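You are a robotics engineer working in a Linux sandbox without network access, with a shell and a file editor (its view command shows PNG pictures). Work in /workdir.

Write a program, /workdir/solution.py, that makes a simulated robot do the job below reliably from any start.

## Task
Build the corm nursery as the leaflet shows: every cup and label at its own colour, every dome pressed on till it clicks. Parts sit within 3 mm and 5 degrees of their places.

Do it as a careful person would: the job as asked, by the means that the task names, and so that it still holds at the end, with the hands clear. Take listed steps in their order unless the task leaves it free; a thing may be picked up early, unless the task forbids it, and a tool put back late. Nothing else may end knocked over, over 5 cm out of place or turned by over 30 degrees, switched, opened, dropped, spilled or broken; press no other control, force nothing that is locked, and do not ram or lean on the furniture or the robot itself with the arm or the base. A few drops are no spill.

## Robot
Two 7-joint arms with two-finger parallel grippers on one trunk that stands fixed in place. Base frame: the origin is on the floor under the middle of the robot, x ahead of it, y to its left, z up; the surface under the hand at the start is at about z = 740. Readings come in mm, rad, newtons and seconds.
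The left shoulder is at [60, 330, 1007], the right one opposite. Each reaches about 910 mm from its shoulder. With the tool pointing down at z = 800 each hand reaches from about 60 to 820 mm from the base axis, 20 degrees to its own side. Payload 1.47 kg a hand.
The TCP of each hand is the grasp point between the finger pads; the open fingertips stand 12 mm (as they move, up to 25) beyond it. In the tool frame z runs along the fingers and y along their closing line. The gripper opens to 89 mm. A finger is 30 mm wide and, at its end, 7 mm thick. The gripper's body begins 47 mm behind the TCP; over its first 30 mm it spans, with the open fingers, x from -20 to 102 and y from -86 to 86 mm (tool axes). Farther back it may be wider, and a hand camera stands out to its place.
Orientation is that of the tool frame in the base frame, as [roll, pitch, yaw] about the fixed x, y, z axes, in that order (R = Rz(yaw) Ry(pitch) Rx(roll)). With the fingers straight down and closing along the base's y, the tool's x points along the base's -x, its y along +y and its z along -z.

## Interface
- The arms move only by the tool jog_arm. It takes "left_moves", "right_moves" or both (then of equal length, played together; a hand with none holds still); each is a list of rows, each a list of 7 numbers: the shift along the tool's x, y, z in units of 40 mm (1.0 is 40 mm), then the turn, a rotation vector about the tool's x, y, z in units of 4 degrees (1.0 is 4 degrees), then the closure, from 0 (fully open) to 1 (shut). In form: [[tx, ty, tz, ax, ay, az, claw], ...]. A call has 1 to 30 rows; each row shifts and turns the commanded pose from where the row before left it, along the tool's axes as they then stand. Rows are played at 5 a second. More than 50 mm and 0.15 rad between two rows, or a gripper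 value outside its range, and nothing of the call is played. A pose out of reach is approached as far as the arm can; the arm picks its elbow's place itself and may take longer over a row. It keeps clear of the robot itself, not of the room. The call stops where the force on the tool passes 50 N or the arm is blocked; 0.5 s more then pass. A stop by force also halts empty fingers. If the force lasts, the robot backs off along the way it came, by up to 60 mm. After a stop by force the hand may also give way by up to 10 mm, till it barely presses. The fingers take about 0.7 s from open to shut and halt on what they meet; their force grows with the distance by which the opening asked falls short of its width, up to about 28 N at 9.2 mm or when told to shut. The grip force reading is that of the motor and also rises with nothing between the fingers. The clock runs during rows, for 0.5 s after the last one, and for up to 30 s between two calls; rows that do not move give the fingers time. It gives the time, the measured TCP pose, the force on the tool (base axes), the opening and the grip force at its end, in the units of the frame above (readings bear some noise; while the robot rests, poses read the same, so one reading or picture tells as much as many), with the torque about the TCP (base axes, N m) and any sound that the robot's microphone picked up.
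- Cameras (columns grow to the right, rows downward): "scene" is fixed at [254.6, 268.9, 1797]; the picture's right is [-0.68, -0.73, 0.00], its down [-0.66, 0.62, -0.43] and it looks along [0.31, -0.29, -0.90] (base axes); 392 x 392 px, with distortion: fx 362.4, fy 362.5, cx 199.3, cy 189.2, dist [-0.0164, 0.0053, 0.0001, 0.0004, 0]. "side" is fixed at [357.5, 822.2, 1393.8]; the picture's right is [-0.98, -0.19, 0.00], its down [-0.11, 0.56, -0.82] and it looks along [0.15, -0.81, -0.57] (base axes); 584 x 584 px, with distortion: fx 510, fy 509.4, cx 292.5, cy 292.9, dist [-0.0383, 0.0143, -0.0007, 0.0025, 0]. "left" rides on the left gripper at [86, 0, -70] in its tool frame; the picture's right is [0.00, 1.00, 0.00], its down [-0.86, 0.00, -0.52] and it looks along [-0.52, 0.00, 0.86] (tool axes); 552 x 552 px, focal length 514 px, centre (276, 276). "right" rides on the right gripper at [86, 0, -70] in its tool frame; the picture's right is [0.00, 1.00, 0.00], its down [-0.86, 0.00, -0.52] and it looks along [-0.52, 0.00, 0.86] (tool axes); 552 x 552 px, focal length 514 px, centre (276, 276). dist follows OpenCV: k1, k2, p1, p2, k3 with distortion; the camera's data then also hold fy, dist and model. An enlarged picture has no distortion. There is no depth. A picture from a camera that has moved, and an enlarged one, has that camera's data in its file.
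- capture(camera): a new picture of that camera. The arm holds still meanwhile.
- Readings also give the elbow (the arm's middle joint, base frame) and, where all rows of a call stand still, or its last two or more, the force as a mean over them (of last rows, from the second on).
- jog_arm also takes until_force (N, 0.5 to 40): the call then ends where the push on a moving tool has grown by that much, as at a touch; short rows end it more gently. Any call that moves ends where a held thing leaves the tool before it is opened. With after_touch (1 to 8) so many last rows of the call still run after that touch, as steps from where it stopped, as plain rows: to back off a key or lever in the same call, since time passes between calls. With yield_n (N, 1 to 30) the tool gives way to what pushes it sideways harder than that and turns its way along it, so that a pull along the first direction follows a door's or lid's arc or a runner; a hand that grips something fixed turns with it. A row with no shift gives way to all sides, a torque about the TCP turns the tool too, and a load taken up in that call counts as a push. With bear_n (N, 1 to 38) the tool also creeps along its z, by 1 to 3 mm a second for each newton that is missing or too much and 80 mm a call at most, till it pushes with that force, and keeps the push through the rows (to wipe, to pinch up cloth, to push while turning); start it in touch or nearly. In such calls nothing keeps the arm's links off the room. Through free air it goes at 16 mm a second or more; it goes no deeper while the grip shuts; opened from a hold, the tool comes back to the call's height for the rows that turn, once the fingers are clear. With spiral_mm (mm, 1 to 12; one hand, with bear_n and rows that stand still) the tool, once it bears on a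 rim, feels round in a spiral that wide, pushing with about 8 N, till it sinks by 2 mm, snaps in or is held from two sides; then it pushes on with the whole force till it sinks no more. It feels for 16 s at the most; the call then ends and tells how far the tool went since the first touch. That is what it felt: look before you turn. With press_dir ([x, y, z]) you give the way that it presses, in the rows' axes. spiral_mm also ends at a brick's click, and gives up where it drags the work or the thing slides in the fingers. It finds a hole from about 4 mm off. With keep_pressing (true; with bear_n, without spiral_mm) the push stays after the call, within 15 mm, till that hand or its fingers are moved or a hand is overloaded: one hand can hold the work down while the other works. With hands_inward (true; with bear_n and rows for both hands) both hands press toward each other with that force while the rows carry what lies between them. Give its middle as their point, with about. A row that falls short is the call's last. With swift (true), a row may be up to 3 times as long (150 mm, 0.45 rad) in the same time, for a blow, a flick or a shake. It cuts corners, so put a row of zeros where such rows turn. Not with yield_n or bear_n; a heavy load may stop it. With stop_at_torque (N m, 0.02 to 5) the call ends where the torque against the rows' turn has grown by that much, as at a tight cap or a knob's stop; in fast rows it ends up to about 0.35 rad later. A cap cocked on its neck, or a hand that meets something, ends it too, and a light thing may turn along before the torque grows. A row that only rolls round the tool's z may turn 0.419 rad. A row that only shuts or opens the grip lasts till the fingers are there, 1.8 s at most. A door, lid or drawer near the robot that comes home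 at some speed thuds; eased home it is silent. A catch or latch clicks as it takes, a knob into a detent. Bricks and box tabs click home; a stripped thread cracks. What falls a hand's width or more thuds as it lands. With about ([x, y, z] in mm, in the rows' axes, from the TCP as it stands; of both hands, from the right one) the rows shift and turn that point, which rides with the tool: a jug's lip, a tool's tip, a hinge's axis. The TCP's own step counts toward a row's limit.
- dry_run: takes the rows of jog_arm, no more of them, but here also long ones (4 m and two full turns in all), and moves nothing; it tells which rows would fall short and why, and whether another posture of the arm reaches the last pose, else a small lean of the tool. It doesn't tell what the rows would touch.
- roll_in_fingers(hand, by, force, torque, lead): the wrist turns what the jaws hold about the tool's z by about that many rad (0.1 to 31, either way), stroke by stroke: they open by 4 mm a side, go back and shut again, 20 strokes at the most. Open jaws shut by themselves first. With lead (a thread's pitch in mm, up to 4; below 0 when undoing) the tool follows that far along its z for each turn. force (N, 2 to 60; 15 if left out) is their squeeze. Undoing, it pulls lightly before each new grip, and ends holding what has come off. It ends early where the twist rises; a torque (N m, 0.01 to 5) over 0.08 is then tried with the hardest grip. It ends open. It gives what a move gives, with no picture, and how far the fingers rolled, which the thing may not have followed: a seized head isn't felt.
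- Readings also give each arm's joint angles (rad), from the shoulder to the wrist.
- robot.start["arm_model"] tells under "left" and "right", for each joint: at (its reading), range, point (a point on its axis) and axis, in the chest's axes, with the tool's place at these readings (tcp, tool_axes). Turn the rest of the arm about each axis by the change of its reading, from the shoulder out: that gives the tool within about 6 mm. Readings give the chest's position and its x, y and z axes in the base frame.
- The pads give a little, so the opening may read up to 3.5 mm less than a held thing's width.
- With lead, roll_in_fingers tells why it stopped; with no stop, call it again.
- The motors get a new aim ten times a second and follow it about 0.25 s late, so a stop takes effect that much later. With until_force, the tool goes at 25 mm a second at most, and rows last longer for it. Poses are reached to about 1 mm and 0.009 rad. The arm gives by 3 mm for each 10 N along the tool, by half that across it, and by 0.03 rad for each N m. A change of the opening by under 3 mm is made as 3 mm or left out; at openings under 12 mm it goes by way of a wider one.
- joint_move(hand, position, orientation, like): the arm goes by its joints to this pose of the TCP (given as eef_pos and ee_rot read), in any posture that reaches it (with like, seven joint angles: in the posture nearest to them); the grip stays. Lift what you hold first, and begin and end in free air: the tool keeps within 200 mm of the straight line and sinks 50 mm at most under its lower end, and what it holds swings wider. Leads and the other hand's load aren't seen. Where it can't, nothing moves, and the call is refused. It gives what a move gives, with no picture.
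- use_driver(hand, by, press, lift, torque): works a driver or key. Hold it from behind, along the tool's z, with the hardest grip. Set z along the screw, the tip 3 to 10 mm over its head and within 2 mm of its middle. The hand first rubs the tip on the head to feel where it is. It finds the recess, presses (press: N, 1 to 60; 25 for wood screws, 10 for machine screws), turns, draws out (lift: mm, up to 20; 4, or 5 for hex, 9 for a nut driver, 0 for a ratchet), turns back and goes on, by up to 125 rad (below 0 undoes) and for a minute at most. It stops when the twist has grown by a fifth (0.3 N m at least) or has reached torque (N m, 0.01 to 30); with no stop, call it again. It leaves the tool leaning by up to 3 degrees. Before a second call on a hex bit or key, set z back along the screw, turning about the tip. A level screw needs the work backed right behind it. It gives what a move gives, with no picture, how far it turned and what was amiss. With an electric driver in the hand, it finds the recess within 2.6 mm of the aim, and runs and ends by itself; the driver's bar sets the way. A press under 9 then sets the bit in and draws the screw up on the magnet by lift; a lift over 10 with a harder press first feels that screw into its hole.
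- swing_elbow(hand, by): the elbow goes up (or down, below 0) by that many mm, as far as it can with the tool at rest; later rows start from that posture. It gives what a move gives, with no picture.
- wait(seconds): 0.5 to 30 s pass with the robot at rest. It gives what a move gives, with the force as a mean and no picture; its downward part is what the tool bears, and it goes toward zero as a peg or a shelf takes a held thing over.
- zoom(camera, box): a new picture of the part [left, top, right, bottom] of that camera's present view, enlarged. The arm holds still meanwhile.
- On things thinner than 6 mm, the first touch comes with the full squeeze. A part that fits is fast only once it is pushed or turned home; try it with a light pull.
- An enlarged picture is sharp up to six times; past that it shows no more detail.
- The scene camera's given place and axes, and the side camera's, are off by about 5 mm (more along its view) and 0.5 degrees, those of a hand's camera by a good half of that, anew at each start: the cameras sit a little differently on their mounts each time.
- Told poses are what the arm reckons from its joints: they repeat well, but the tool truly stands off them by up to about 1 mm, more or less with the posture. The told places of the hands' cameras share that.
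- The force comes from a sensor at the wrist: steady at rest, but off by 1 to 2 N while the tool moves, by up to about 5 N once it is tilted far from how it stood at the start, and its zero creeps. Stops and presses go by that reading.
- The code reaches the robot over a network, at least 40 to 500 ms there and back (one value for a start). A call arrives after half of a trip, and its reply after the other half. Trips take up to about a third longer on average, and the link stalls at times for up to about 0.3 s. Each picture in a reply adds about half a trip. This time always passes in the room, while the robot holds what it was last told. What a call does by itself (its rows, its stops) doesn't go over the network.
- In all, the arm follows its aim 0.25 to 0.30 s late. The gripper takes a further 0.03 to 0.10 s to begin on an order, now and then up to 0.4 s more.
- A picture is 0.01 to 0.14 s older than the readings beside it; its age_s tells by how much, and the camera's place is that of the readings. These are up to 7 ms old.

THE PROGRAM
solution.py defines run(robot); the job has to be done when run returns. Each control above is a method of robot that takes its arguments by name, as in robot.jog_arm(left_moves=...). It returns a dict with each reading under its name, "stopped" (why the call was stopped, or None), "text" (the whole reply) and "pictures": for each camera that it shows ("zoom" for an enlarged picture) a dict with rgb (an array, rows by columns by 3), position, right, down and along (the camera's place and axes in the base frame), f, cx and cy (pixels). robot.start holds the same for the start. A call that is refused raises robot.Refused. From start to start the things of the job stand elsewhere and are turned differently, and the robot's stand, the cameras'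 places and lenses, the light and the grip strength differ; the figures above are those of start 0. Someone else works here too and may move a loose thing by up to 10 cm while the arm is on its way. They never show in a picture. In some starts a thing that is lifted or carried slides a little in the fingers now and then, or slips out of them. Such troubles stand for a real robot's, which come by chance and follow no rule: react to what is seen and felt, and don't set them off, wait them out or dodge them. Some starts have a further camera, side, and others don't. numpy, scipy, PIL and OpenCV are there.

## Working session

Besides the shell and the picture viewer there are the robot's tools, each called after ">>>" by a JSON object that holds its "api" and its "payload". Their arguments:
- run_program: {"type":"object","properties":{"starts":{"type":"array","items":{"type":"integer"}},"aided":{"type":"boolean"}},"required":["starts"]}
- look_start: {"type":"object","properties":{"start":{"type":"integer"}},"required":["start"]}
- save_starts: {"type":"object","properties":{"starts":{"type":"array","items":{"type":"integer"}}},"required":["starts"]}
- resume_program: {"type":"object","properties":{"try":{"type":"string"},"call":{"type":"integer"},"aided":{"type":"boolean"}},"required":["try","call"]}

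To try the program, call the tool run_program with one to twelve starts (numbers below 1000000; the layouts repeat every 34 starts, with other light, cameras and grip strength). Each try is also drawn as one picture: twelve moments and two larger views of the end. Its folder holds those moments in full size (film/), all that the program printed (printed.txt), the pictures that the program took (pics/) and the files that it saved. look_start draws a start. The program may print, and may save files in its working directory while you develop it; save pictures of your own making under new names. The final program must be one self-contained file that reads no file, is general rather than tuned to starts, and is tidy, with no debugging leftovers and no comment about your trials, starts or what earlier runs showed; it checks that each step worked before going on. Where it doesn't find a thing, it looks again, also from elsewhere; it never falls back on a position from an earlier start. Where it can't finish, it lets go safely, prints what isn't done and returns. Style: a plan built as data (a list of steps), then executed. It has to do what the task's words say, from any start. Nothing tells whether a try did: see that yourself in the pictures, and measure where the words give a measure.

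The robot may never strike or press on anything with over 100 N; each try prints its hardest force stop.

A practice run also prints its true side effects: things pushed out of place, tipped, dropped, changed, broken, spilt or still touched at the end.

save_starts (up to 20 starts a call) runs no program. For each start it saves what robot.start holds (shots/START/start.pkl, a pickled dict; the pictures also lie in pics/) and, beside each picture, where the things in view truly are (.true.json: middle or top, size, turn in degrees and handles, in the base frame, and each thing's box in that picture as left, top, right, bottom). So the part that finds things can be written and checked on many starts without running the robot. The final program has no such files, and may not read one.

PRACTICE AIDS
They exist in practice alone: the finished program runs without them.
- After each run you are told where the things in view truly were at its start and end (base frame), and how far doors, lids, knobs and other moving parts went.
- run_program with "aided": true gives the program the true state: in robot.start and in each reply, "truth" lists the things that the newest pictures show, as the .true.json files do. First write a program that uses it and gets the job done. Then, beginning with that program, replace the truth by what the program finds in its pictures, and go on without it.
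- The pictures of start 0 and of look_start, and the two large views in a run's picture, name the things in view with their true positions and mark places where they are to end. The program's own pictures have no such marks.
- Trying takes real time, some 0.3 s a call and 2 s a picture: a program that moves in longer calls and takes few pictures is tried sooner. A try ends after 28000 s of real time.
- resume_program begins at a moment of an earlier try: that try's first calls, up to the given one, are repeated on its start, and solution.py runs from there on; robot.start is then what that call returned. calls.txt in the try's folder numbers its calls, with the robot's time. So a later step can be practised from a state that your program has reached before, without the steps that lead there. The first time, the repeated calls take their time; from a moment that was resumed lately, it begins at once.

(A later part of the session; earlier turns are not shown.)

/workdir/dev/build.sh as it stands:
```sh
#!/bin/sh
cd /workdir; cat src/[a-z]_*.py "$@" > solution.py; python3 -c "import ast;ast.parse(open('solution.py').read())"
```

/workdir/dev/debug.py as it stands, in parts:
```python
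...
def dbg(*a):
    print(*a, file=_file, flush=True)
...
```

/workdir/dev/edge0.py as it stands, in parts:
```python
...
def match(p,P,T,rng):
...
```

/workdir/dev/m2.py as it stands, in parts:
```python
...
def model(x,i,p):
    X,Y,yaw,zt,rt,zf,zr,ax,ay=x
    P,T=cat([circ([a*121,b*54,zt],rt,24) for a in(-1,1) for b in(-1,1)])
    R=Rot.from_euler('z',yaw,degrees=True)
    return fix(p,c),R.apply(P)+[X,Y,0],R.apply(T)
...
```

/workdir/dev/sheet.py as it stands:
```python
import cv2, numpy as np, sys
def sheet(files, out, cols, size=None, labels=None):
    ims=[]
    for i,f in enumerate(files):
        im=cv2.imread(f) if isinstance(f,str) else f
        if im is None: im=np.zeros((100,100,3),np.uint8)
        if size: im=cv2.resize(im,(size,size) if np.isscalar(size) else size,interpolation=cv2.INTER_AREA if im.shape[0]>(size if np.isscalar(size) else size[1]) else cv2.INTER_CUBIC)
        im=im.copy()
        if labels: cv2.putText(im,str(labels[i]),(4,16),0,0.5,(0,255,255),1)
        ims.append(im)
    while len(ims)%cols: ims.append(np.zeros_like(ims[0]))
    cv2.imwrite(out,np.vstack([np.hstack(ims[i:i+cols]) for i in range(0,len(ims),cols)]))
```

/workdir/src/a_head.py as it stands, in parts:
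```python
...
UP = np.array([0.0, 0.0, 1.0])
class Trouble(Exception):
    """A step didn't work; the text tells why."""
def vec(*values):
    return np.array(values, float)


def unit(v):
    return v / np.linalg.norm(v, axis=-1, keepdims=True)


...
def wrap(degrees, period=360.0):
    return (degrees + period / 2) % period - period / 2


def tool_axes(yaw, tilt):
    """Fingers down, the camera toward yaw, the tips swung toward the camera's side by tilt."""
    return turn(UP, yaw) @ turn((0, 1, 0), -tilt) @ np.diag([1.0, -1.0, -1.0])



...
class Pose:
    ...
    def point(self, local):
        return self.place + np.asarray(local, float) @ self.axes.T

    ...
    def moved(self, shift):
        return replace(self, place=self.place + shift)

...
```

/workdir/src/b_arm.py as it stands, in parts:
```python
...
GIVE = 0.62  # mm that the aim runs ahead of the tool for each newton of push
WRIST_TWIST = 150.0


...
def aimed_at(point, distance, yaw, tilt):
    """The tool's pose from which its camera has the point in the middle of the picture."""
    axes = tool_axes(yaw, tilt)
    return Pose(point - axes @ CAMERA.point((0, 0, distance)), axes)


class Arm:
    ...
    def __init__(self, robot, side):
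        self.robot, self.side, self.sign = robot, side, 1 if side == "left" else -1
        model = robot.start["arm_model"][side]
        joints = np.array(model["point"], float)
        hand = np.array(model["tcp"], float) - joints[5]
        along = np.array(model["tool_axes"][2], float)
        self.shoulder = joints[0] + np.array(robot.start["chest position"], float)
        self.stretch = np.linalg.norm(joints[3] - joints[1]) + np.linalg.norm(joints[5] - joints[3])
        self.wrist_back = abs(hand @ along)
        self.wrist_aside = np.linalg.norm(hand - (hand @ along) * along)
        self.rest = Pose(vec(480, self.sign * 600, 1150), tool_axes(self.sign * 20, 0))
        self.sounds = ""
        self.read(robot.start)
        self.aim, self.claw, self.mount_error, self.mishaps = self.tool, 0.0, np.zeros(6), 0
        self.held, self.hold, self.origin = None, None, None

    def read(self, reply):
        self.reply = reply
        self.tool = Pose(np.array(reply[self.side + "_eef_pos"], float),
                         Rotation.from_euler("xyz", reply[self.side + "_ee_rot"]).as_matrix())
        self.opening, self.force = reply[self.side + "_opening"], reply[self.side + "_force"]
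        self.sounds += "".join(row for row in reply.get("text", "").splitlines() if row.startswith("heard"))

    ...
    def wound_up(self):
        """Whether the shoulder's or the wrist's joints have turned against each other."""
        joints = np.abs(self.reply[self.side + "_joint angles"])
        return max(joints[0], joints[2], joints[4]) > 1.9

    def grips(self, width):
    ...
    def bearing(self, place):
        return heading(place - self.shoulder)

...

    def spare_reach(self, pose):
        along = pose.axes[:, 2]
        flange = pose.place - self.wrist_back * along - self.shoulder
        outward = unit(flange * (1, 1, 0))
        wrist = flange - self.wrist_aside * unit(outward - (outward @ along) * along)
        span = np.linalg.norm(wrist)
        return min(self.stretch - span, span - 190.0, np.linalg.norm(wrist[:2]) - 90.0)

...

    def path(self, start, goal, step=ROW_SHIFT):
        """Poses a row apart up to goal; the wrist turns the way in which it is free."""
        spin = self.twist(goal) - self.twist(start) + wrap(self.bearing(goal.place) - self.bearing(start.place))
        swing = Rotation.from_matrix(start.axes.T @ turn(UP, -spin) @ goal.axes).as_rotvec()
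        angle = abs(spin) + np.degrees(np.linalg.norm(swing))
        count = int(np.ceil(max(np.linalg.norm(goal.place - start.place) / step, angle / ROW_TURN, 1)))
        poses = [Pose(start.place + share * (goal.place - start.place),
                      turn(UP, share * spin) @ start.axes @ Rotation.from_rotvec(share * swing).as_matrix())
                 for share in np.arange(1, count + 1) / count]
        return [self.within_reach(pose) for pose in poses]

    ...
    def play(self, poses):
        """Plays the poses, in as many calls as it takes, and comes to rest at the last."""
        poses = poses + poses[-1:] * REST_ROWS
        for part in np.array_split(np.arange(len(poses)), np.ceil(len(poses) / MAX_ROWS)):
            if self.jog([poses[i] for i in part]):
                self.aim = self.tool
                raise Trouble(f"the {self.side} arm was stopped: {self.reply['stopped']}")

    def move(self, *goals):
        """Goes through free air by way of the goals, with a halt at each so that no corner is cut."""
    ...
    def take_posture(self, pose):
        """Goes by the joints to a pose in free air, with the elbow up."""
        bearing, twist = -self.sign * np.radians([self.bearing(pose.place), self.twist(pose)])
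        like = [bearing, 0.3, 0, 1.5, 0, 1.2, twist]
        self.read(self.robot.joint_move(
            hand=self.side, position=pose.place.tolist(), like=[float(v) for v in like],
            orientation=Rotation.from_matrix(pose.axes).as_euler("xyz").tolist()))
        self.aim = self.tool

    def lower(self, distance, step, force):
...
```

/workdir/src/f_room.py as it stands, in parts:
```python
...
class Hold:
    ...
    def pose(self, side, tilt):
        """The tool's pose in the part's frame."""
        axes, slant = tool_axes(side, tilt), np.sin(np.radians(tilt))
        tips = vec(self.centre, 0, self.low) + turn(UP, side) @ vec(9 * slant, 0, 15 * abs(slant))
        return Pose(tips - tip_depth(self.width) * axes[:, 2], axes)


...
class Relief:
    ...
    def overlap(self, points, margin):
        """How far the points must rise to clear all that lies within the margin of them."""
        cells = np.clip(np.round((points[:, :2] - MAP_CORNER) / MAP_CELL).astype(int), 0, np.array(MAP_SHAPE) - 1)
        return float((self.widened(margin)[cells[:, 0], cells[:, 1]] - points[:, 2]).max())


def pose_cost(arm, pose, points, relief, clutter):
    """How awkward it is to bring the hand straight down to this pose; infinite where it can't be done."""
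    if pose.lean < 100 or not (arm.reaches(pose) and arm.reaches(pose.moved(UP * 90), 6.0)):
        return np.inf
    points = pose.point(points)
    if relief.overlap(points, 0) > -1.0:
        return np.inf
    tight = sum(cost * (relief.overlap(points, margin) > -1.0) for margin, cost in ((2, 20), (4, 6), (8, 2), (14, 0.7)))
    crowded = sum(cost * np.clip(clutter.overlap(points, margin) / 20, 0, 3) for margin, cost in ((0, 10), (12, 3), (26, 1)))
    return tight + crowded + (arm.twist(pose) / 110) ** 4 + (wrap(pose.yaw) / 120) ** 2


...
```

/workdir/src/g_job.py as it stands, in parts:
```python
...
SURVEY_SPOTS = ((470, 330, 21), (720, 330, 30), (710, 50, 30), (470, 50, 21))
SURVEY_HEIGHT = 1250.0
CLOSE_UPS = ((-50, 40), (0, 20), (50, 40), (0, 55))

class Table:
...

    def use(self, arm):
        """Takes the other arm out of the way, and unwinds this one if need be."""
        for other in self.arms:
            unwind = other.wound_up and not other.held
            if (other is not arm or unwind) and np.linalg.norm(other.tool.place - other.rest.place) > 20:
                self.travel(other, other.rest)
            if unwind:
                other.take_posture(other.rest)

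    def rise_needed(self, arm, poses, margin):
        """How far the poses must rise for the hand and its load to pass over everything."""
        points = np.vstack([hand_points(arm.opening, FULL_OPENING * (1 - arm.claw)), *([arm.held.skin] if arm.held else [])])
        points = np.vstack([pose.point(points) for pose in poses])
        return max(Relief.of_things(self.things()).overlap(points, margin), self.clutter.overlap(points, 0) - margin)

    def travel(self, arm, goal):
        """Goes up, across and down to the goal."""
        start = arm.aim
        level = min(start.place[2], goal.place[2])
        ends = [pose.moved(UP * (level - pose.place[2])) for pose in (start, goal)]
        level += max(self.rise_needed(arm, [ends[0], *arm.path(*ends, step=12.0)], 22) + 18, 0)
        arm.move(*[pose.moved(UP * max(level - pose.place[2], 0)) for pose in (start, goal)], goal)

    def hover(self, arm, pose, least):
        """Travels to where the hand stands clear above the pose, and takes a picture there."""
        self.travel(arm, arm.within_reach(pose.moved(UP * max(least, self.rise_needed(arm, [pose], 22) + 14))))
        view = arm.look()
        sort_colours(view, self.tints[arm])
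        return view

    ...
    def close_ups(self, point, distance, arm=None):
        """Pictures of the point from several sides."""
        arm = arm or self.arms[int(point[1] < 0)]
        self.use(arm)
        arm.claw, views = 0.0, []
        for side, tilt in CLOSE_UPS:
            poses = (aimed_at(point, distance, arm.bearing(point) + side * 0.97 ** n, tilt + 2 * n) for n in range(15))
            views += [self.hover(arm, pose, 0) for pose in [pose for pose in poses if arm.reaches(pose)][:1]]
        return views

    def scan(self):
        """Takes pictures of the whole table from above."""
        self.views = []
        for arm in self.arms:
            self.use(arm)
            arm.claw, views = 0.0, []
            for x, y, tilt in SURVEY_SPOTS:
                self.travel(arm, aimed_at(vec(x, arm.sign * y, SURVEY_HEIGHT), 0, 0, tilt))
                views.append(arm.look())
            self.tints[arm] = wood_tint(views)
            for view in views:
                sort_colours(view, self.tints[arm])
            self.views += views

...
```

```bash
cd /workdir; cat src/d_vision.py
```

```text
# ---------------------------------------------------------------- pictures and model fitting

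FEWEST_POINTS = 14


def sample(image, pixels, border=cv2.BORDER_REPLICATE):
    """Reads an image at a table of (column, row) places."""
    grid = (pixels - 0.5).astype(np.float32)
    return cv2.remap(image, grid[..., 0], grid[..., 1], cv2.INTER_LINEAR, borderMode=border)


def mount_pose(error):
    """The camera in the tool's frame, given its mount's three shifts and three turns."""
    return CAMERA.carry(Pose(error[:3], Rotation.from_rotvec(np.radians(error[3:])).as_matrix()))


class View:
    """A hand camera's picture, with the pose that the hand had."""

    def __init__(self, picture, hand, mount_error):
        self.hand, self.f, self.centre = hand, picture["f"], vec(picture["cx"], picture["cy"])
        self.size = vec(*picture["rgb"].shape[1::-1])
        self.light = np.log(picture["rgb"].astype(np.float32) + 16.0)
        self.grey = self.light.mean(2)
        self.slopes, self.shades, self.lime, self.bright = {}, None, None, None
        self.set_mount(mount_error)
        self.free = 1 - self.cover(hand.point(finger.skin()) for finger in hand.shape)

    def set_mount(self, error):
        camera = self.hand.carry(mount_pose(error))
        self.eye, self.axes = camera.place, camera.axes

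    def project(self, points):
        seen = (points - self.eye) @ self.axes
        return self.centre + self.f * seen[..., :2] / np.maximum(seen[..., 2:], 1.0)

    def cover(self, clouds):
        """A mask of the pixels within the hull of any of the clouds of points."""
        mask = np.zeros(self.grey.shape, np.float32)
        for points in clouds:
            pixels = np.clip(self.project(points), -3000, 3000).astype(np.int32)
            cv2.fillConvexPoly(mask, cv2.convexHull(pixels), 1.0)
        return mask

    def pixels_per_mm(self, point):
        return self.f / max((point - self.eye) @ self.axes[:, 2], 30.0)

    def shows(self, points, others=(), border=3.0):
        """Which of the points are in the picture and hidden by neither the fingers nor the others."""
        pixels = self.project(points)
        seen = ((pixels > border) & (pixels < self.size - border)).all(1)
        for thing in (self.hand, *others):
            local, eye = thing.local(points), thing.local(self.eye)
            for solid in thing.shape:
                seen[seen] = ~solid.hides(local[seen], eye)
        return seen

    def mean_at(self, image, points, others=()):
        """The image's mean over those of the points that are in view."""
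        seen = self.shows(points, others)
        return sample(image, self.project(points[seen])[None])[0].mean(0) if seen.any() else 0 * image[0, 0]

    def edge_strength(self, pixels, normals, blur):
        """How strong an edge runs across the normals, in units of the picture's usual slope."""
        if blur not in self.slopes:
            soft = cv2.GaussianBlur(self.light, (0, 0), blur)
            du, dv = cv2.Scharr(soft, cv2.CV_32F, 1, 0) / 32, cv2.Scharr(soft, cv2.CV_32F, 0, 1) / 32
            tensor = np.dstack([(du * du).sum(2), (du * dv).sum(2), (dv * dv).sum(2)])
            self.slopes[blur] = tensor / max(np.median(tensor[..., 0] + tensor[..., 2]), 2e-5 / blur ** 2)
        uu, uv, vv = np.moveaxis(sample(self.slopes[blur], pixels, cv2.BORDER_CONSTANT), -1, 0)
        u, v = normals[..., 0], normals[..., 1]
        across = u * u * uu + 2 * u * v * uv + v * v * vv
        return np.sqrt(np.maximum(across - 3 * (uu + vv - across), 0))

    def nearest_edges(self, points, normals, reach):
        """For each point, the place and the strength of the best edge within reach along its normal."""
        offsets = np.arange(-reach - 0.25, reach + 0.3, 0.25)
        pixels = self.project(points)
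        strength = self.edge_strength(pixels[:, None] + offsets[:, None] * normals[:, None], normals[:, None], 1.2)
        peaks = strength[:, 1:-1] * (strength[:, 1:-1] >= strength[:, :-2]) * (strength[:, 1:-1] > strength[:, 2:])
        best = np.argmax(peaks / (peaks + 4.0) * np.exp(-(offsets[1:-1] / reach) ** 2), 1)
        return pixels + offsets[1 + best, None] * normals, peaks[np.arange(len(best)), best]

    def outline(self, thing, others=(), gap=4.0, most=2000):
        """Points on the thing's visible edges, in its own frame, and the edges' normals in the picture."""
        eye = thing.local(self.eye)
        edges = [e for solid in thing.shape for e in solid.edges(eye, gap / self.pixels_per_mm(thing.place))]
        local, tangents = (np.vstack(part) for part in zip(*edges))
        seen = np.flatnonzero(self.shows(thing.point(local), (thing, *others)))
        seen = seen[np.linspace(0, len(seen) - 1, min(len(seen), most)).astype(int)]
        local, tangents = local[seen], tangents[seen]
        along = self.project(thing.point(local + 0.1 * tangents)) - self.project(thing.point(local))
        return local, unit(along + 1e-9)[:, ::-1] * (1, -1)


def shifted(thing, change, frame, pivot):
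    """The thing moved by three shifts and three turns (about pivot), given in frame."""
    swing = Rotation.from_rotvec(frame @ np.radians(change[3:])).as_matrix()
    return replace(thing, place=pivot + swing @ (thing.place - pivot) + frame @ change[:3], axes=swing @ thing.axes)


def sweep(views, thing, spans, others=(), frame=np.eye(3), pivot=None, step=1.5):
    """Tries the thing on a grid of poses, as wide as the six spans, and gives the best of them."""
    pivot = thing.place if pivot is None else pivot
    outlines = [(view, *view.outline(thing, others, gap=max(6.0, 1.5 * step), most=260 // len(views))) for view in views]
    count = sum(len(local) for _, local, _ in outlines)
    if count < FEWEST_POINTS:
        return replace(thing, match=0.0)
    lever = np.mean(np.linalg.norm(thing.point(np.vstack([local for _, local, _ in outlines])) - pivot, axis=1))
    travel = np.array(spans, float) * views[0].pixels_per_mm(pivot) * np.repeat([1.0, np.radians(lever)], 3)
    while np.prod(2 * np.ceil(travel / step) + 1) > 9000:
        step *= 1.15
    axes = [np.linspace(-span, span, int(2 * np.ceil(t / step) + 1)) for span, t in zip(spans, travel)]
    changes = np.stack(np.meshgrid(*axes, indexing="ij"), -1).reshape(-1, 6)
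    swings = Rotation.from_rotvec(np.radians(changes[:, 3:]) @ frame.T).as_matrix().transpose(0, 2, 1)
    score = np.zeros(len(changes))
    for view, local, normals in (outline for outline in outlines if len(outline[1])):
        points = pivot + (thing.point(local) - pivot) @ swings + (changes[:, :3] @ frame.T)[:, None]
        strength = view.edge_strength(view.project(points), normals, max(1.0, round(step * 1.2) / 2))
        score += (strength / (strength + 4.0)).sum(1) / count
    return replace(shifted(thing, changes[np.argmax(score)], frame, pivot), match=float(score.max()))


def settle(views, thing, play, others=(), frame=np.eye(3), pivot=None):
    """Draws the thing's edges onto those in the pictures, within the play of its six freedoms.

    The result's match is the share of its visible edges that the pictures bear out.
    """
    pivot = thing.place if pivot is None else pivot
    stiffness = 4.0 / np.maximum(np.array(play, float), 1e-4) ** 2
    change, now = np.zeros(6), thing
    for reach in (6.0, 4.0, 3.0, 2.0, 2.0):
        outlines = [(view, *view.outline(now, others)) for view in views]
        if sum(len(local) for _, local, _ in outlines) < FEWEST_POINTS:
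            return replace(thing, match=0.0)
        edges = [(view, local, normals, *view.nearest_edges(now.point(local), normals, reach))
                 for view, local, normals in outlines if len(local)]
        for _ in range(4):
            normal, pull, borne = np.diag(stiffness), -stiffness * change, []
            for view, local, normals, aims, found in edges:
                points = now.point(local)
                pixels = view.project(points)
                miss = ((aims - pixels) * normals).sum(1)
                slope = np.stack([((view.project(points + 0.01 * a) - pixels) * normals).sum(1) / 0.01 for a in frame.T], 1)
                jacobian = np.c_[slope, np.radians(np.cross((points - pivot) @ frame - change[:3], slope))]
                weight = found ** 2 / (found ** 2 + 9.0) / (1 + (3 * miss / reach) ** 2) ** 2
                normal, pull = normal + jacobian.T @ (jacobian * weight[:, None]), pull + jacobian.T @ (weight * miss)
                borne.extend((found > 2.0) & (np.abs(miss) < 1.5))
            change = change + np.linalg.solve(normal, pull)
            now = shifted(thing, change, frame, pivot)
    return replace(now, match=float(np.mean(borne)))


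def locate(views, thing, reach, swing=0.0, others=()):
    """Finds a thing that has at most been pushed by reach and turned by swing from where it is thought to be."""
    rough = sweep(views, thing, (reach, reach, 0, 0, 0, swing), others)
    return settle(views, rough, (3, 3, 0, 0, 0, min(swing, 3)), others)


def measure_mount(views, deck):
    """The error of a camera's mount, from the deck as it shows in pictures from several sides."""
    seen = []
    for view in views:
        fit = sweep([view], deck, (9, 9, 0, 0, 0, 3))
        for _ in range(2):
            fit = settle([view], fit, (8, 8, 8, 1.5, 1.5, 2))
        if fit.match > 0.5:
            seen.append((view.hand, Pose(view.eye, view.axes).relate(fit)))
    if len(seen) < 3:
        raise Trouble("the deck doesn't show well enough to measure the camera's mount")

    def misses(values):
        truly = Pose(vec(*values[6:8], deck.place[2]), turn(UP, values[8]))
        terms = [values[:3] / (2, 2, 4), values[3:6] / 0.4]
        for hand, fit in seen:
            miss = truly.relate(hand.carry(mount_pose(values[:6])).carry(fit))
            terms += [miss.place / 0.5, np.degrees(Rotation.from_matrix(miss.axes).as_rotvec()) / (0.15, 0.1, 0.08)]
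        return np.concatenate(terms)

    return least_squares(misses, np.r_[np.zeros(6), deck.place[:2], deck.yaw], loss="soft_l1", f_scale=2.0).x[:6]
```

```bash
cd /workdir; cat src/e_find.py; cat dev/show.py dev/offline.py
```

```text
# ---------------------------------------------------------------- finding things on the table

MAP_CORNER, MAP_CELL, MAP_SHAPE = vec(170, -660), 2.0, (400, 660)
WOOD_TINT = vec(-0.26, -0.27)
COLOURS = ("wood", "green", "purple", "white")


def ramp(value, none, full):
    return np.clip((value - none) / (full - none), 0, 1)


def wood_tint(views):
    """The table's colour in these pictures, as (green less red, blue less green)."""
    tints = np.vstack([np.diff(view.light[:360:4, ::4].reshape(-1, 3)) for view in views])
    tint = np.median(tints[tints.sum(1) < np.percentile(tints.sum(1), 60)], axis=0)
    return np.median(tints[np.linalg.norm(tints - tint, axis=1) < 0.12], axis=0)


def sort_colours(view, tint):
    """Tells for each pixel how much it is each of COLOURS (white stands for all greys) or a knob's lime."""
    a, b = np.moveaxis(np.diff(cv2.GaussianBlur(view.light, (0, 0), 0.8)) - tint + WOOD_TINT, -1, 0)
    green = ramp(a, 0.10, 0.20) * ramp(b, 0.02, -0.04)
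    purple = ramp(b, 0.17, 0.29) * ramp(a, -0.02, -0.10)
    wood = ramp(a + b, -0.22, -0.34) * ramp(a, 0.0, -0.08)
    view.shades = np.dstack([wood, green, purple, np.clip(1 - wood - green - purple, 0, 1)]).astype(np.float32)
    view.lime = ramp(a - b, 0.5, 0.9) * green
    view.bright = view.grey - np.average(view.grey, weights=wood + 1e-3)


def map_points(height):
    rows, columns = np.indices(MAP_SHAPE)
    return np.dstack([MAP_CORNER[0] + MAP_CELL * rows, MAP_CORNER[1] + MAP_CELL * columns, np.full(MAP_SHAPE, height)])


def flatten(view, image, height):
    """The image laid onto the table's map at this height, and how far it shows each cell."""
    to_camera = view.axes.T @ np.array([(0, MAP_CELL, 0), (MAP_CELL, 0, 0), vec(*MAP_CORNER, height) - view.eye]).T
    lens = np.array([[view.f, 0, view.centre[0] - 0.5], [0, view.f, view.centre[1] - 0.5], [0, 0, 1]])
    return [cv2.warpPerspective(layer.astype(np.float32), lens @ to_camera, MAP_SHAPE[::-1],
                                flags=cv2.INTER_LINEAR | cv2.WARP_INVERSE_MAP) for layer in (image, view.free)]


def stencil(reach, yaw=0.0):
    """The x and y of the map's cells round a thing turned by yaw, in the thing's frame."""
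    steps = np.arange(-int(reach / MAP_CELL), int(reach / MAP_CELL) + 1) * MAP_CELL
    x, y = np.meshgrid(steps, steps, indexing="ij")
    c, s = np.cos(np.radians(yaw)), np.sin(np.radians(yaw))
    return c * x + s * y, c * y - s * x


def mean_under(image, mask):
    return cv2.filter2D(image, -1, (mask / mask.sum()).astype(np.float32), borderType=cv2.BORDER_CONSTANT)


def ring_mean(image, inner, outer):
    radius = np.hypot(*stencil(outer))
    return mean_under(image, (radius >= inner) & (radius <= outer))


def summits(score, least, spacing):
    """The x and y of the score's peaks, best first."""
    size = 2 * int(spacing / MAP_CELL) + 1
    score = cv2.GaussianBlur(score, (0, 0), 0.7)
    cells = np.argwhere((score >= cv2.dilate(score, np.ones((size, size)))) & (score > least))
    return [MAP_CORNER + MAP_CELL * cell for cell in sorted(cells, key=lambda c: -score[tuple(c)])[:14]]


def best_pose(kind, score_at, yaws):
    """The thing at the place and yaw where score_at(yaw) peaks."""
    best = None
    for yaw in yaws:
        score = score_at(yaw)
        cell = np.unravel_index(np.argmax(score), MAP_SHAPE)
        if best is None or score[cell] > best.match:
            place = vec(*(MAP_CORNER + MAP_CELL * vec(*cell)), TABLE)
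            best = Thing(place, turn(UP, yaw), kind, match=float(score[cell]))
    return best


def find_green_plate(kind, wood, green):
    _, _, half_x, half_y, _, _ = ROOM[kind][0]

    def score_at(yaw):
        x, y = stencil(np.hypot(half_x, half_y) + 16, yaw)
        outside = np.maximum(np.abs(x) - half_x, np.abs(y) - half_y)
        return mean_under(green, outside < 0) + mean_under(wood - green, (outside > 4) & (outside < 14)) - 1
    return best_pose(kind, score_at, np.arange(0, 180, 4))


def find_deck(wood, purple, grey):
    def score_at(yaw):
        x, y = stencil(150, yaw)
        near = {colour: np.min([np.hypot(x - a, y - b) for a, b in row], 0) for colour, row in RINGS.items()}
        plate = (np.abs(x) < 130) & (np.abs(y) < 64) & (near["white"] > 23) & (near["purple"] > 30)
        return (mean_under(purple, np.abs(near["purple"] - 25) < 3) + mean_under(grey, plate)
                - mean_under(grey, near["white"] < 16)) / 2
    return best_pose("deck", score_at, np.arange(0, 360, 4))


def round_candidates(view):
    """Places in one picture where a cup, a dome or a leg may stand."""
    flat, seen = flatten(view, view.shades, TABLE + 46)
    wood, _, purple, grey = np.moveaxis(flat * seen[..., None], -1, 0).copy()
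    filled = ring_mean(seen - wood, 6, 17)
    for colour, rim in (("purple", purple), ("white", grey)):
        score = ring_mean(rim, 20, 24) + filled - 1 - 0.5 * ring_mean(rim, 29, 33)
        yield from (Thing(vec(*at, TABLE), kind="cup", colour=colour) for at in summits(score, 0.5, 20))
    flat, seen = flatten(view, view.shades[..., 1].copy(), TABLE + 51)
    score = ring_mean(flat * seen, 0, 7) - 2 * ring_mean(flat * seen, 14, 20)
    yield from (Thing(vec(*at, TABLE), kind="dome") for at in summits(score, 0.4, 15))
    flat, seen = flatten(view, np.dstack([view.grey, view.shades[..., 0]]), TABLE + 17)
    light, wood = np.moveaxis(flat, -1, 0).copy()
    around = ring_mean(light * seen, 16, 22) / (ring_mean(seen, 16, 22) + 1e-3)
    score = (around - ring_mean(light, 0, 6)) * ring_mean(1 - wood, 0, 6) * (ring_mean(seen, 0, 8) > 0.99)
    score *= ring_mean(wood * seen + 1 - seen, 16, 26) > 0.35
    yield from (Thing(vec(*at, TABLE), kind="leg") for at in summits(score, 0.12, 12))



def mosaic(views, height):
    """The colours of the whole table as they lie at this height, one map for each of COLOURS."""
    total, count = np.zeros(MAP_SHAPE + (4,), np.float32), np.zeros(MAP_SHAPE, np.float32)
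    for view in views:
        flat, seen = flatten(view, view.shades, height)
        total += flat * seen[..., None]
        count += seen
    return np.moveaxis(total / np.maximum(count, 1)[..., None], -1, 0).copy()


def corners(thing, margin=0.0):
    """For each block of the room that the thing takes, points round its foot and its top."""
    out = circle(np.zeros(3), 1.0, 1.0)[0]
    return [thing.point(np.vstack([vec(x, y, z) + np.sign(out + 1e-9) * (half_x, half_y, 0) + (rounding + margin) * out
                                   for z in (0, top)]))
            for x, y, half_x, half_y, rounding, top in ROOM[thing.kind]]


def band(thing, inner, outer, height):
    """Points in a flat ring round the thing's axis."""
    return thing.point(np.vstack([circle(UP * height, radius, 2.0)[0] for radius in np.linspace(inner, outer, 4)]))


def likeness(view, thing):
    """How far the thing's colours and grain in the picture are those of its kind, from 0 to 1."""
    grain = np.abs(view.grey - cv2.GaussianBlur(view.grey, (0, 0), 2.5 * view.pixels_per_mm(thing.place)))
    if thing.kind == "cup":
        rim = view.mean_at(view.shades, band(thing, 21, 24, 43))[COLOURS.index(thing.colour)]
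        return ramp(rim, 0.3, 0.7) * ramp(view.mean_at(grain, band(thing, 6, 16, 45)), 0.055, 0.095)
    if thing.kind == "dome":
        knob = band(thing, 1, 5.5, 55)
        return ramp(view.mean_at(view.shades, knob)[1], 0.4, 0.8) * ramp(view.mean_at(grain, knob), 0.09, 0.045)
    if thing.kind == "leg":
        body = np.vstack([band(thing, 1, 6, height) for height in (8, 18, 28)])
        darkness = view.mean_at(view.grey, band(thing, 13, 22, 0), [thing]) - view.mean_at(view.grey, body)
        return ramp(darkness, 0.1, 0.35) * ramp(view.mean_at(view.shades, body)[3], 0.5, 0.85)
    if thing.kind == "label":
        edge = thing.point(line(vec(-21, 0, 77), vec(21, 0, 77), 2.0)[0])
        return ramp(view.mean_at(view.shades, edge)[COLOURS.index(thing.colour)], 0.2, 0.6)
    return 1.0


def stands_free(view, thing):
    """How far a round thing has bare table round it, from 0 to 1."""
    radius = ROOM[thing.kind][0][4]
    return ramp(view.mean_at(view.shades, band(thing, radius + 5, radius + 14, 0), [thing])[0], 0.35, 0.85)


def confirm(views, thing, reach, swing=0.0, tests=(likeness,), others=()):
    """The thing as it best fits the views; its match is the mean over those that show it well."""
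    seen = np.array([view.shows(np.vstack(corners(thing))).mean() for view in views])
    views = [view for view, share in zip(views, seen) if share > 0.85 * seen.max()]
    if not views:
        return replace(thing, match=0.0)
    fits = [locate([view], thing, reach, swing, others) for view in views]
    best = max(fits, key=lambda fit: fit.match)
    marks = [fit.match * np.prod([test(view, fit) for test in tests]) if fit.match > 0.3 and apart(fit, best) < 5 else 0
             for view, fit in zip(views, fits)]
    return replace(best, match=float(np.mean(marks) + max(marks)) / 2)


def apart(thing, other):
    return np.linalg.norm((thing.place - other.place)[:2])


def covers(thing, other, margin):
    """Whether the other stands within the margin round the thing's foot."""
    _, _, half_x, half_y, rounding, _ = ROOM[thing.kind][0]
    return np.linalg.norm(np.maximum(np.abs(thing.local(other.place)[:2]) - (half_x, half_y), 0)) < rounding + margin


def find_round_parts(views, wanted, taken):
    """Up to as many of each (kind, colour) as are wanted, standing on the table beside the taken things."""
    tried = []
    for guess in (guess for view in views for guess in round_candidates(view)):
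        known = any(old.sort == guess.sort and apart(old, guess) < 6 for old in tried)
        if wanted[guess.sort] and not known and not any(covers(thing, guess, 3) for thing in taken):
            tried.append(guess)
    found = []
    fits = [confirm(views, guess, 5, tests=(likeness, stands_free)) for guess in tried]
    for fit in sorted(fits, key=lambda fit: -fit.match - 0.3 * (fit.kind == "cup" and fit.match > 0.5)):
        alike = sum(old.sort == fit.sort for old in found)
        crowded = any(covers(old, fit, ROOM[fit.kind][0][4] - 5) for old in found)
        if fit.match > 0.45 and alike < wanted[fit.sort] and not crowded:
            found.append(fit)
    return found


def find_labels(views, stand, colours_wanted):
    found = []
    for colour in colours_wanted:
        slots = [stand.carry(Thing(vec(*slot), kind="label", colour=colour)) for slot in STAND_SLOTS]
        found.append(max((confirm(views, slot, 2, 2) for slot in slots), key=lambda fit: fit.match))
    return [label for label in found if label.match > 0.3]


def strange_pixels(view, things):
    """Where the picture shows neither the table nor one of the things."""
    known = view.cover(points for thing in things for points in corners(thing, 5.0))
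    return (view.shades[..., 0] < 0.5) * (1 - known)


def find_backdrop(view, things):
    """Where the picture shows something that is too big to be a part."""
    _, labels, boxes, _ = cv2.connectedComponentsWithStats(strange_pixels(view, things).astype(np.uint8))
    big = np.r_[False, boxes[1:, 2:4].max(1) > 110]
    return cv2.dilate(big[labels].astype(np.float32), np.ones((9, 9)))


def find_clutter(views, things):
    """The map's cells where something else than the known things hides the table."""
    strange, bare = np.zeros(MAP_SHAPE, bool), np.zeros(MAP_SHAPE, bool)
    for view in views:
        flat, seen = flatten(view, np.dstack([view.shades[..., 0], strange_pixels(view, things)]), TABLE)
        bare |= (seen > 0.99) & (flat[..., 0] > 0.5)
        strange |= (seen > 0.99) & (flat[..., 1] > 0.5)
    return cv2.morphologyEx((strange & ~bare).astype(np.uint8), cv2.MORPH_OPEN, np.ones((4, 4), np.uint8))


# ---------------------------------------------------------------- finding a part that has fallen

# The patch of colour by which a part is told: its height over the part's foot, and its radius.
PATCH = {"leg": (16, 6), "cup": (27, 14), "dome": (49, 6), "label": (64, 10), "deck": (4, 40)}


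def patch_colour(view, kind, colour):
    if kind == "dome":
        return view.lime
    if colour == "purple":
        return view.shades[..., 2]
    return view.shades[..., 3] * (ramp(view.bright, -0.3, 0.3) if colour else ramp(view.bright, 0.45, 0.15))


def look_alikes(things, kind, colour):
    """Clouds of points round whatever else shows the colour of this part's patch."""
    for thing in things:
        if kind == "dome" == thing.kind:
            yield np.vstack([band(thing, 11, 11, height) for height in (41, 57)])
        elif kind == "dome" and thing.kind in ("base", "stand"):
            yield from corners(thing, 4.0)[thing.kind == "base":5]
        elif kind != "dome" and thing.kind not in ("base", "deck") and (colour != "purple" or thing.colour == colour):
            yield from corners(thing, 3.0)


def find_patches(views, ignored, kind, colour, ceiling):
    """Places in space, under the ceiling's heights, where all views that can tell show the part's colour."""
    layers = [np.dstack([patch_colour(view, kind, colour) * (1 - mask), 1 - mask]) for view, mask in zip(views, ignored)]
    best, heights = np.zeros(MAP_SHAPE, np.float32), np.zeros(MAP_SHAPE)
    for height in TABLE + np.arange(3, 140, 4):
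        flats = [flatten(view, layer, height) for view, layer in zip(views, layers)]
        shown, told = np.moveaxis(ring_mean(sum(flat * seen[..., None] for flat, seen in flats), 0, PATCH[kind][1]), -1, 0)
        score = (shown / (told + 0.6) - 4e-4 * (height - TABLE)) * (height < ceiling)
        heights[score > best], best = height, np.maximum(best, score)
    return [vec(*at, heights[tuple(np.round((at - MAP_CORNER) / MAP_CELL).astype(int))]) for at in summits(best, 0.2, 24)]


def attitudes(kind):
    """Ways in which a part may lie, some 15 degrees apart."""
    if kind == "label":
        return [turn(UP, yaw) @ turn((1, 0, 0), roll) for yaw in range(0, 360, 15) for roll in (0, 30, 60, 75, 90, 110)]
    return [turn(UP, yaw) @ turn((0, 1, 0), lean) for lean in range(0, 181, 15)
            for yaw in np.linspace(0, 360, max(1, round(24 * np.sin(np.radians(lean)))), endpoint=False)]


def refit(views, thing, others, reach):
    """Fits the thing in all its freedoms, from a pose that is good to about the reach."""
    round_part = thing.kind not in ("label", "deck")
    swing = reach * (0.7 if thing.kind == "deck" else 2.0)
    for freedoms in (sweep, settle, settle):
        thing = freedoms(views, thing, (reach, reach, reach, swing, swing, swing * (not round_part)), others,
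                         thing.axes, thing.point((0, 0, PATCH[thing.kind][0])))
    if round_part and thing.lean > 0.1:
        thing = replace(thing, axes=turn(UP, heading(thing.axes[:, 2])) @ turn((0, 1, 0), thing.lean))
    return thing


def find_pose(views, rough, others):
    """How a part lies, from pictures of it from several sides and the rough place of its patch."""
    if rough.kind == "deck":
        ways = [rough.axes @ turn(UP, yaw) @ turn((0, 1, 0), pitch) @ turn((1, 0, 0), roll)
                for yaw in (-5, 0, 5) for pitch in range(-21, 22, 7) for roll in range(-36, 37, 9)]
    else:
        ways = attitudes(rough.kind)
    height, radius = PATCH[rough.kind]
    guesses = [replace(rough, place=rough.place - axes[:, 2] * height, axes=axes) for axes in ways]
    reach = min(radius, 12)
    tried = [sweep(views, guess, (reach, reach, reach, 0, 0, 0), others, step=4.0)
             for guess in guesses if guess.lowest > TABLE - reach - 6]
    fits = [refit(views, guess, others, 4) for guess in sorted(tried, key=lambda guess: -guess.match)[:8]]
    return max((fit for fit in fits if fit.lowest > TABLE - 4), key=lambda fit: fit.match, default=replace(rough, match=0.0))
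exec(open('/workdir/dev/offline.py').read())
def loadrun(run):
    d=glob.glob(f'/workdir/runs/{run}*')[-1]; LOG,FITS=pickle.load(open(d+'/log.pkl','rb'))
    for e in LOG: e['picture']['rgb']=cv2.imdecode(e['picture']['rgb'],1)
    return LOG,FITS
def overlay(LOG,FITS,n,s=1,plain=False):
    v=logview(LOG[n]); im=cv2.resize(v.picture['rgb'][...,::-1],None,fx=s,fy=s,interpolation=cv2.INTER_CUBIC).copy()
    if im.mean()<90: im=np.clip(255*(im/255.)**0.75,0,255).astype(np.uint8)
    for k,kind,p,a,oth,p0,a0 in FITS:
        if k==n and not plain:
            try: draw(im,v,Thing(p,a,kind),[Thing(op,oa,ok) for ok,op,oa in oth],s=s)
            except Exception as e: print(e)
    cv2.putText(im,f'{n} {LOG[n]["stage"]}',(4,22),0,0.8,(0,255,255),2)
    return im
if __name__=='__main__' and len(sys.argv)>2:
    LOG,FITS=loadrun(sys.argv[1]); ns=[int(x) for x in sys.argv[2].split(',')]
    cols=int(sys.argv[3]) if len(sys.argv)>3 else 3
    size=int(sys.argv[4]) if len(sys.argv)>4 else 552
    sheet([cv2.resize(overlay(LOG,FITS,n,plain=size<500),(size,size),interpolation=cv2.INTER_AREA) for n in ns],'/workdir/tmp/a.png',cols)
import sys,glob,json,re,pickle,time
sys.path.insert(0,'/workdir/dev')
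src=''.join(open(f).read() for f in sorted(glob.glob('/workdir/src/[a-z]_*.py')))
exec(compile(src,'sol','exec'))
from sheet import sheet
np.set_printoptions(precision=2,suppress=True,linewidth=200)
def load(png):
    p={k:(np.array(v) if isinstance(v,list) else v) for k,v in json.load(open(png[:-4]+'.json')).items()}
    p['rgb']=cv2.imread(png)[...,::-1].copy(); return p
def mkview(p,err=np.zeros(6),opening=89.):
    t=Pose(vec(*p['position']),np.array([p['right'],p['down'],p['along']]).T).carry(CAMERA.inverse())
    v=View(p,Fingers(t.place,t.axes,opening=opening),err); v.picture=p; return v
def draw(im,view,thing,others=(),col=(0,255,255),s=1,text=None):
    l,n=view.outline(thing,others)
    for u,v in view.project(thing.point(l))*s:
        im[int(v),int(u)]=col
        if s>1: im[int(v)-1:int(v)+1,int(u)-1:int(u)+1]=col
    if text is not None:
        u,v=view.project(thing.place)*s; cv2.putText(im,text,(int(u)+10,int(v)-10),0,0.4,col,1)
def logview(e,err=None):
    v=View(e['picture'],Fingers(*e['tool'],opening=e['opening']),e.get('err',np.zeros(6)) if err is None else err); v.picture=e['picture']; return v
```

```bash
cd /workdir; cat > dev/post.py <<'EOF'
exec(open('/workdir/dev/offline.py').read())
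l1,l2,crook,back,aside_=297.7,351.2,np.radians(12.75),246.8,76.
def posture(pose,sh):
    along=pose.axes[:,2]; flange=pose.place-back*along-sh
    forearm=unit(flange*(1,1,0))
    for _ in range(4):
        aside=unit(forearm-(forearm@along)*along)
        wrist=flange-aside_*aside; span=np.linalg.norm(wrist); out=unit(wrist*(1,1,0))
        slope=np.arcsin(wrist[2]/span)-np.arccos(np.clip((span**2+l2**2-l1**2)/(2*span*l2),-1,1))-crook
        forearm=np.cos(slope)*out+np.sin(slope)*UP
    under=np.sin(slope)*out-np.cos(slope)*UP
    return span,np.arctan2(along@np.cross(forearm,under),along@under),np.arccos(forearm@along),np.arctan2(aside@pose.axes[:,1],aside@pose.axes[:,0])
if __name__=='__main__':
  for r in ('017_start43','017_start44','017_start45'):
    for l in open(f'/workdir/runs/{r}/dbg.txt'):
        m=re.match(r'  look (\d+) (\w+) \((\S+) (\S+) (\S+) yaw (\S+) lean (\S+)\) q\[(.*)\]',l)
        if m and (float(m[7])>25 or int(m[1])%6==0):
            s=1 if m[2]=='left' else -1
            p=Pose(vec(*map(float,m.groups()[2:5])),tool_axes(float(m[6]),float(m[7])))
            sp,a,b,c=posture(p,vec(60,330*s,1007))
            print(m[2][0],p.place.round(),m[6],m[7],'|',m[8],'| %.0f %.1f %.1f %.1f'%(sp,a*s,b,c*s))
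EOF
python3 dev/post.py | awk 'NR%2==0 || NR>60' | head -70
```

```text
r [626.  21. 918.] -22.6 40.0 | 0.3 0.6 0.6 1.6 -1.2 1.1 1.8 | 532 0.9 0.8 1.7
r [589. -54. 895.] 27.2 54.8 | 0.4 0.4 0.1 2.4 0.0 -0.6 -0.0 | 449 3.1 0.1 3.1
l [625. -28. 918.] 21.7 40.1 | 1.4 0.7 -0.9 1.7 -0.1 0.6 1.2 | 534 0.9 0.8 1.7
r [568.  -9. 832.] 12.0 19.9 | 0.4 0.4 0.2 2.0 -0.5 0.4 0.7 | 454 0.3 0.4 0.6
l [443.  46. 964.] -92.8 39.7 | 1.9 -0.9 -1.4 2.4 -0.5 0.7 -0.8 | 378 -0.9 0.9 -1.8
l [502.  -2. 861.] 2.2 0.5 | 0.9 0.4 -0.3 1.9 0.1 0.9 0.6 | 486 0.0 0.9 0.7
l [412. -49. 860.] 22.2 0.1 | 1.0 0.3 -0.1 2.0 0.1 0.8 1.2 | 452 0.0 0.9 1.2
r [368.  41. 909.] 11.9 0.5 | 0.5 0.1 0.4 2.1 -0.0 0.9 0.7 | 431 0.0 0.9 0.7
l [549. -25. 908.] -17.7 0.5 | 1.0 0.6 -0.5 1.5 0.3 1.1 0.2 | 546 0.0 1.1 0.3
r [443. -92. 994.] 88.6 40.1 | 0.6 -0.2 -0.2 2.4 0.8 0.9 -1.7 | 367 -0.8 1.0 -1.7
r [714. -18. 917.] -28.5 39.7 | 0.3 0.8 0.5 1.3 -1.1 1.1 1.6 | 584 0.8 0.9 1.5
r [670. -90. 894.] 21.2 55.1 | 0.5 0.5 -0.2 2.2 -0.2 -0.5 0.2 | 505 2.8 0.1 -3.0
l [711. -75. 918.] 21.7 40.0 | 1.1 1.0 -0.7 1.0 0.0 0.9 1.1 | 620 0.7 1.0 1.4
r [344. -97. 833.] 10.3 20.0 | -0.0 -0.3 0.8 2.8 0.1 0.2 0.6 | 239 0.6 0.3 1.1
l [ 671.   50. 1147.] -0.0 29.9 | 0.2 0.4 0.4 1.3 -0.4 1.1 0.7 | 589 0.3 1.1 0.6
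r [ 680. -330. 1147.] 0.1 29.9 | -2.0 -0.3 1.9 1.6 0.4 1.0 -0.2 | 535 -0.0 0.9 -0.0
r [400. -25. 994.] -14.9 40.0 | -0.5 -1.0 1.3 2.4 0.5 0.8 0.8 | 373 0.8 1.0 1.7
r [ 462. -127.  862.] -28.7 40.0 | -0.9 -1.1 1.7 2.5 0.9 0.6 0.6 | 338 1.1 0.7 2.1
r [ 413. -193.  819.] 23.5 67.9 | -0.3 -0.1 0.6 3.0 3.1 1.0 -3.1 | 180 -3.1 1.0 -3.1
r [663.  30. 917.] -23.3 40.0 | 0.3 0.7 0.5 1.4 -1.2 1.1 1.7 | 564 0.8 0.9 1.6
r [626. -45. 894.] 26.8 55.0 | 0.6 0.4 -0.2 2.3 -0.1 -0.5 0.1 | 484 -3.1 0.1 3.1
l [664. -22. 918.] 24.0 40.1 | 1.3 0.8 -0.9 1.5 -0.0 0.7 1.2 | 561 0.8 0.9 1.6
r [551. -15. 832.] 7.9 20.1 | 0.9 0.4 -0.3 2.1 -0.1 0.4 0.6 | 440 0.4 0.4 0.8
l [440.   2. 965.] -96.5 39.9 | 0.3 -0.0 0.2 2.2 0.9 0.9 -1.8 | 398 -0.9 0.9 -1.8
l [314.  61. 876.] -44.9 79.7 | 1.0 -0.3 -0.2 3.1 -3.1 1.1 3.1 | 142 3.1 1.1 3.1
r [361. -46. 995.] -14.5 39.9 | 1.4 -0.4 -0.3 2.4 -0.9 1.1 1.8 | 340 0.8 1.0 1.8
l [441.   2. 964.] -96.6 40.0 | 0.6 -0.0 -0.1 2.2 0.9 0.9 -1.8 | 399 -0.9 0.9 -1.8
l [313.  61. 875.] -44.3 79.3 | 1.0 -0.3 -0.2 3.1 -3.1 1.1 3.1 | 142 3.0 1.1 3.1
```

```bash
cd /workdir; python3 - <<'EOF'
import re
def sub(path, old, new, n=1):
    s=open(path).read(); assert s.count(old)>=1, (path, old[:50]); s=s.replace(old,new) if n==0 else s.replace(old,new,n); open(path,'w').write(s)
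B='src/b_arm.py'
sub(B,'WRIST_TWIST = 150.0\n','')
sub(B,'''        self.stretch = np.linalg.norm(joints[3] - joints[1]) + np.linalg.norm(joints[5] - joints[3])
''','''        self.upper, self.fore = np.linalg.norm(joints[3] - joints[1]), np.linalg.norm(joints[5] - joints[3])
        self.crook = np.arccos(abs(unit(joints[5] - joints[3]) @ unit(vec(*model["axis"][4]))))
''')
sub(B,'''        self.aim, self.claw, self.mount_error, self.mishaps = self.tool, 0.0, np.zeros(6), 0
''','''        self.aim, self.claw, self.mount_error = self.tool, 0.0, np.zeros(6)
        self.stuck, self.mishaps = False, 0
''')
sub(B,'''        return max(joints[0], joints[2], joints[4]) > 1.9
''','''        return self.stuck or max(joints[0], joints[2], joints[4]) > (2.6 if self.held else 2.1)
''')
s=open(B).read()
a=s.index('    def spare_reach'); b=s.index('    def path(')
s=s[:a]+'''    def posture(self, pose):
        """With the elbow up: the wrist's place from the shoulder, and its roll, bend and twist in rad."""
        along = pose.axes[:, 2]
        flange = pose.place - self.wrist_back * along - self.shoulder
        forearm = unit(flange * (1, 1, 0))
        for _ in range(3):
            aside = unit(forearm - (forearm @ along) * along)
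            wrist = flange - self.wrist_aside * aside
            span, outward = np.linalg.norm(wrist), unit(wrist * (1, 1, 0))
            corner = np.arccos(np.clip((span ** 2 + self.fore ** 2 - self.upper ** 2) / (2 * span * self.fore), -1, 1))
            slope = np.arcsin(wrist[2] / span) - corner - self.crook
            forearm = np.cos(slope) * outward + np.sin(slope) * UP
        bend = np.arccos(np.clip(forearm @ along, -1, 1))
        roll = np.arccos(np.clip((np.sin(slope) * outward - np.cos(slope) * UP) @ along / max(np.sin(bend), 1e-6), -1, 1))
        return wrist, roll, bend, np.arccos(np.clip(aside @ pose.axes[:, 0], -1, 1))

    def strain(self, pose, spare=12.0):
        """How awkward the pose is for the arm; infinite where it is out of reach or the wrist may flip."""
        wrist, roll, bend, twist = self.posture(pose)
        span = np.linalg.norm(wrist)
        if not 215 < span < self.upper + self.fore - spare or np.hypot(*wrist[:2]) < 120:
            return np.inf
        if roll > 1.4 or bend < 0.2 or twist > 2.7 or abs(self.twist(pose)) > 155:
            return np.inf
        return (twist / 2.0) ** 4 + (roll / 1.15) ** 4 + (0.3 / bend) ** 2 + (240 / span) ** 8

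    def reaches(self, pose, spare=12.0):
        return self.strain(pose, spare) < np.inf

    def within_reach(self, pose):
        """The pose, drawn toward the shoulder as far as need be."""
        inward = unit((self.shoulder - pose.place) * (1, 1, 0))
        for _ in range(60):
            if np.linalg.norm(self.posture(pose)[0]) <= self.upper + self.fore - 8.0:
                break
            pose = pose.moved(4.0 * inward)
        return pose

'''+s[b:]
open(B,'w').write(s)
sub(B,'''            self.aim = self.tool
            raise Trouble(f"the {self.side} arm fell short")''','''            self.aim, self.stuck, self.mishaps = self.tool, True, self.mishaps + 1
            raise Trouble(f"the {self.side} arm fell short")''')
sub(B,'''        bearing, twist = -self.sign * np.radians([self.bearing(pose.place), self.twist(pose)])
        like = [bearing, 0.3, 0, 1.5, 0, 1.2, twist]''','''        bearing, twist = self.sign * np.radians([self.bearing(pose.place), self.twist(pose)])
        like = [-bearing, 0.3, 0, 1.5, 0, 1.2, twist]''')
sub(B,'''.as_euler("xyz").tolist()))
        self.aim = self.tool
''','''.as_euler("xyz").tolist()))
        self.aim, self.stuck = self.tool, False
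''')
F='src/f_room.py'
sub(F,'''    if pose.lean < 100 or not (arm.reaches(pose) and arm.reaches(pose.moved(UP * 90), 6.0)):
        return np.inf
    points = pose.point(points)
    if relief.overlap(points, 0) > -1.0:
        return np.inf
''','''    points = pose.point(points)
    if pose.lean < 100 or relief.overlap(points, 0) > -1.0:
        return np.inf
    strain = max(arm.strain(pose), arm.strain(pose.moved(UP * 90), 6.0))
    if strain == np.inf:
        return np.inf
''')
sub(F,'''(arm.twist(pose) / 110) ** 4 + (wrap(pose.yaw) / 120) ** 2''','''strain + (wrap(pose.yaw) / 120) ** 2''')
G='src/g_job.py'
sub(G,'CLOSE_UPS = ((-50, 40), (0, 20), (50, 40), (0, 55))','CLOSE_UPS = ((-75, 12), (0, 36), (75, 12), (0, 0))')
s=open(G).read()
a=s.index('    def use(self, arm)'); b=s.index('    def rise_needed')
s=s[:a]+'''    def use(self, arm):
        """Takes the other arm out of the way."""
        for other in self.arms:
            if other is not arm and np.linalg.norm(other.tool.place - other.rest.place) > 20:
                self.travel(other, other.rest)

    def unwind(self, arm):
        """Lifts the hand as far as it will go and brings the arm to rest in its usual posture."""
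        try:
            arm.move(arm.aim.moved(UP * max(FREE_AIR - arm.aim.place[2], 0)))
        except Trouble:
            if self.rise_needed(arm, [arm.tool], 60) > -55:
                raise
        arm.take_posture(arm.rest)

'''+s[b:]
a=s.index('    def travel(self'); b=s.index('    def hover(')
s=s[:a]+'''    def travel(self, arm, goal):
        """Goes up, across and down to the goal; the hand is held upright where it can't cross tilted."""
        if arm.wound_up:
            self.unwind(arm)
        start = arm.aim
        stops = [pose.moved(UP * (min(start.place[2], goal.place[2]) - pose.place[2])) for pose in (start, goal)]
        if not all(arm.reaches(pose.moved(UP * 60), 0.0) for pose in arm.path(*stops)):
            stops[1:1] = [arm.within_reach(Pose(pose.place, tool_axes(pose.yaw, 0))) for pose in stops if pose.lean < 150]
        route = [pose for pair in zip(stops, stops[1:]) for pose in arm.path(*pair, step=12.0)]
        level = stops[0].place[2] + max(self.rise_needed(arm, [stops[0], *route], 22) + 18, 0)
        arm.move(*[pose.moved(UP * max(level - pose.place[2], 0)) for pose in (start, *stops[1:-1], goal)], goal)

'''+s[b:]
open(G,'w').write(s)
sub(G,'SURVEY_HEIGHT = 1250.0','SURVEY_HEIGHT, FREE_AIR = 1250.0, 1080.0')
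sub(G,'''            poses = (aimed_at(point, distance, arm.bearing(point) + side * 0.97 ** n, tilt + 2 * n) for n in range(15))
            views += [self.hover(arm, pose, 0) for pose in [pose for pose in poses if arm.reaches(pose)][:1]]
''','''            poses = (aimed_at(point, distance, arm.bearing(point) + side * 0.97 ** abs(n), tilt + 3 * n)
                     for n in sorted(range(-10, 20), key=abs))
            views += [self.hover(arm, pose, 0) for pose in [pose for pose in poses if arm.strain(pose) < 3][:1]]
''')
sub(G,'''        for arm in self.arms:
            if arm.mount_error.any() or self.views:
                self.travel(arm, arm.rest)
            arm.take_posture(arm.rest)
''','''        for arm in self.arms:
            self.unwind(arm)
''')
EOF
grep -n "rest\b" src/*.py | head -20; dev/build.sh dev/debug.py dev/drops.py
```

```text
src/b_arm.py:37:        self.rest = Pose(vec(480, self.sign * 600, 1150), tool_axes(self.sign * 20, 0))
src/b_arm.py:138:        """Plays the poses, in as many calls as it takes, and comes to rest at the last."""
src/c_shapes.py:59:        nearest = (middle * way).sum(1)
src/c_shapes.py:61:        near = np.flatnonzero(np.linalg.norm(middle - nearest[:, None] * way, axis=1) < size)
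src/c_shapes.py:62:        steps = np.maximum(nearest[near, None] - size, 0.6) + np.linspace(0, 2 * size, 50)
src/g_job.py:72:            if other is not arm and np.linalg.norm(other.tool.place - other.rest.place) > 20:
src/g_job.py:73:                self.travel(other, other.rest)
src/g_job.py:76:        """Lifts the hand as far as it will go and brings the arm to rest in its usual posture."""
src/g_job.py:82:        arm.take_posture(arm.rest)
```

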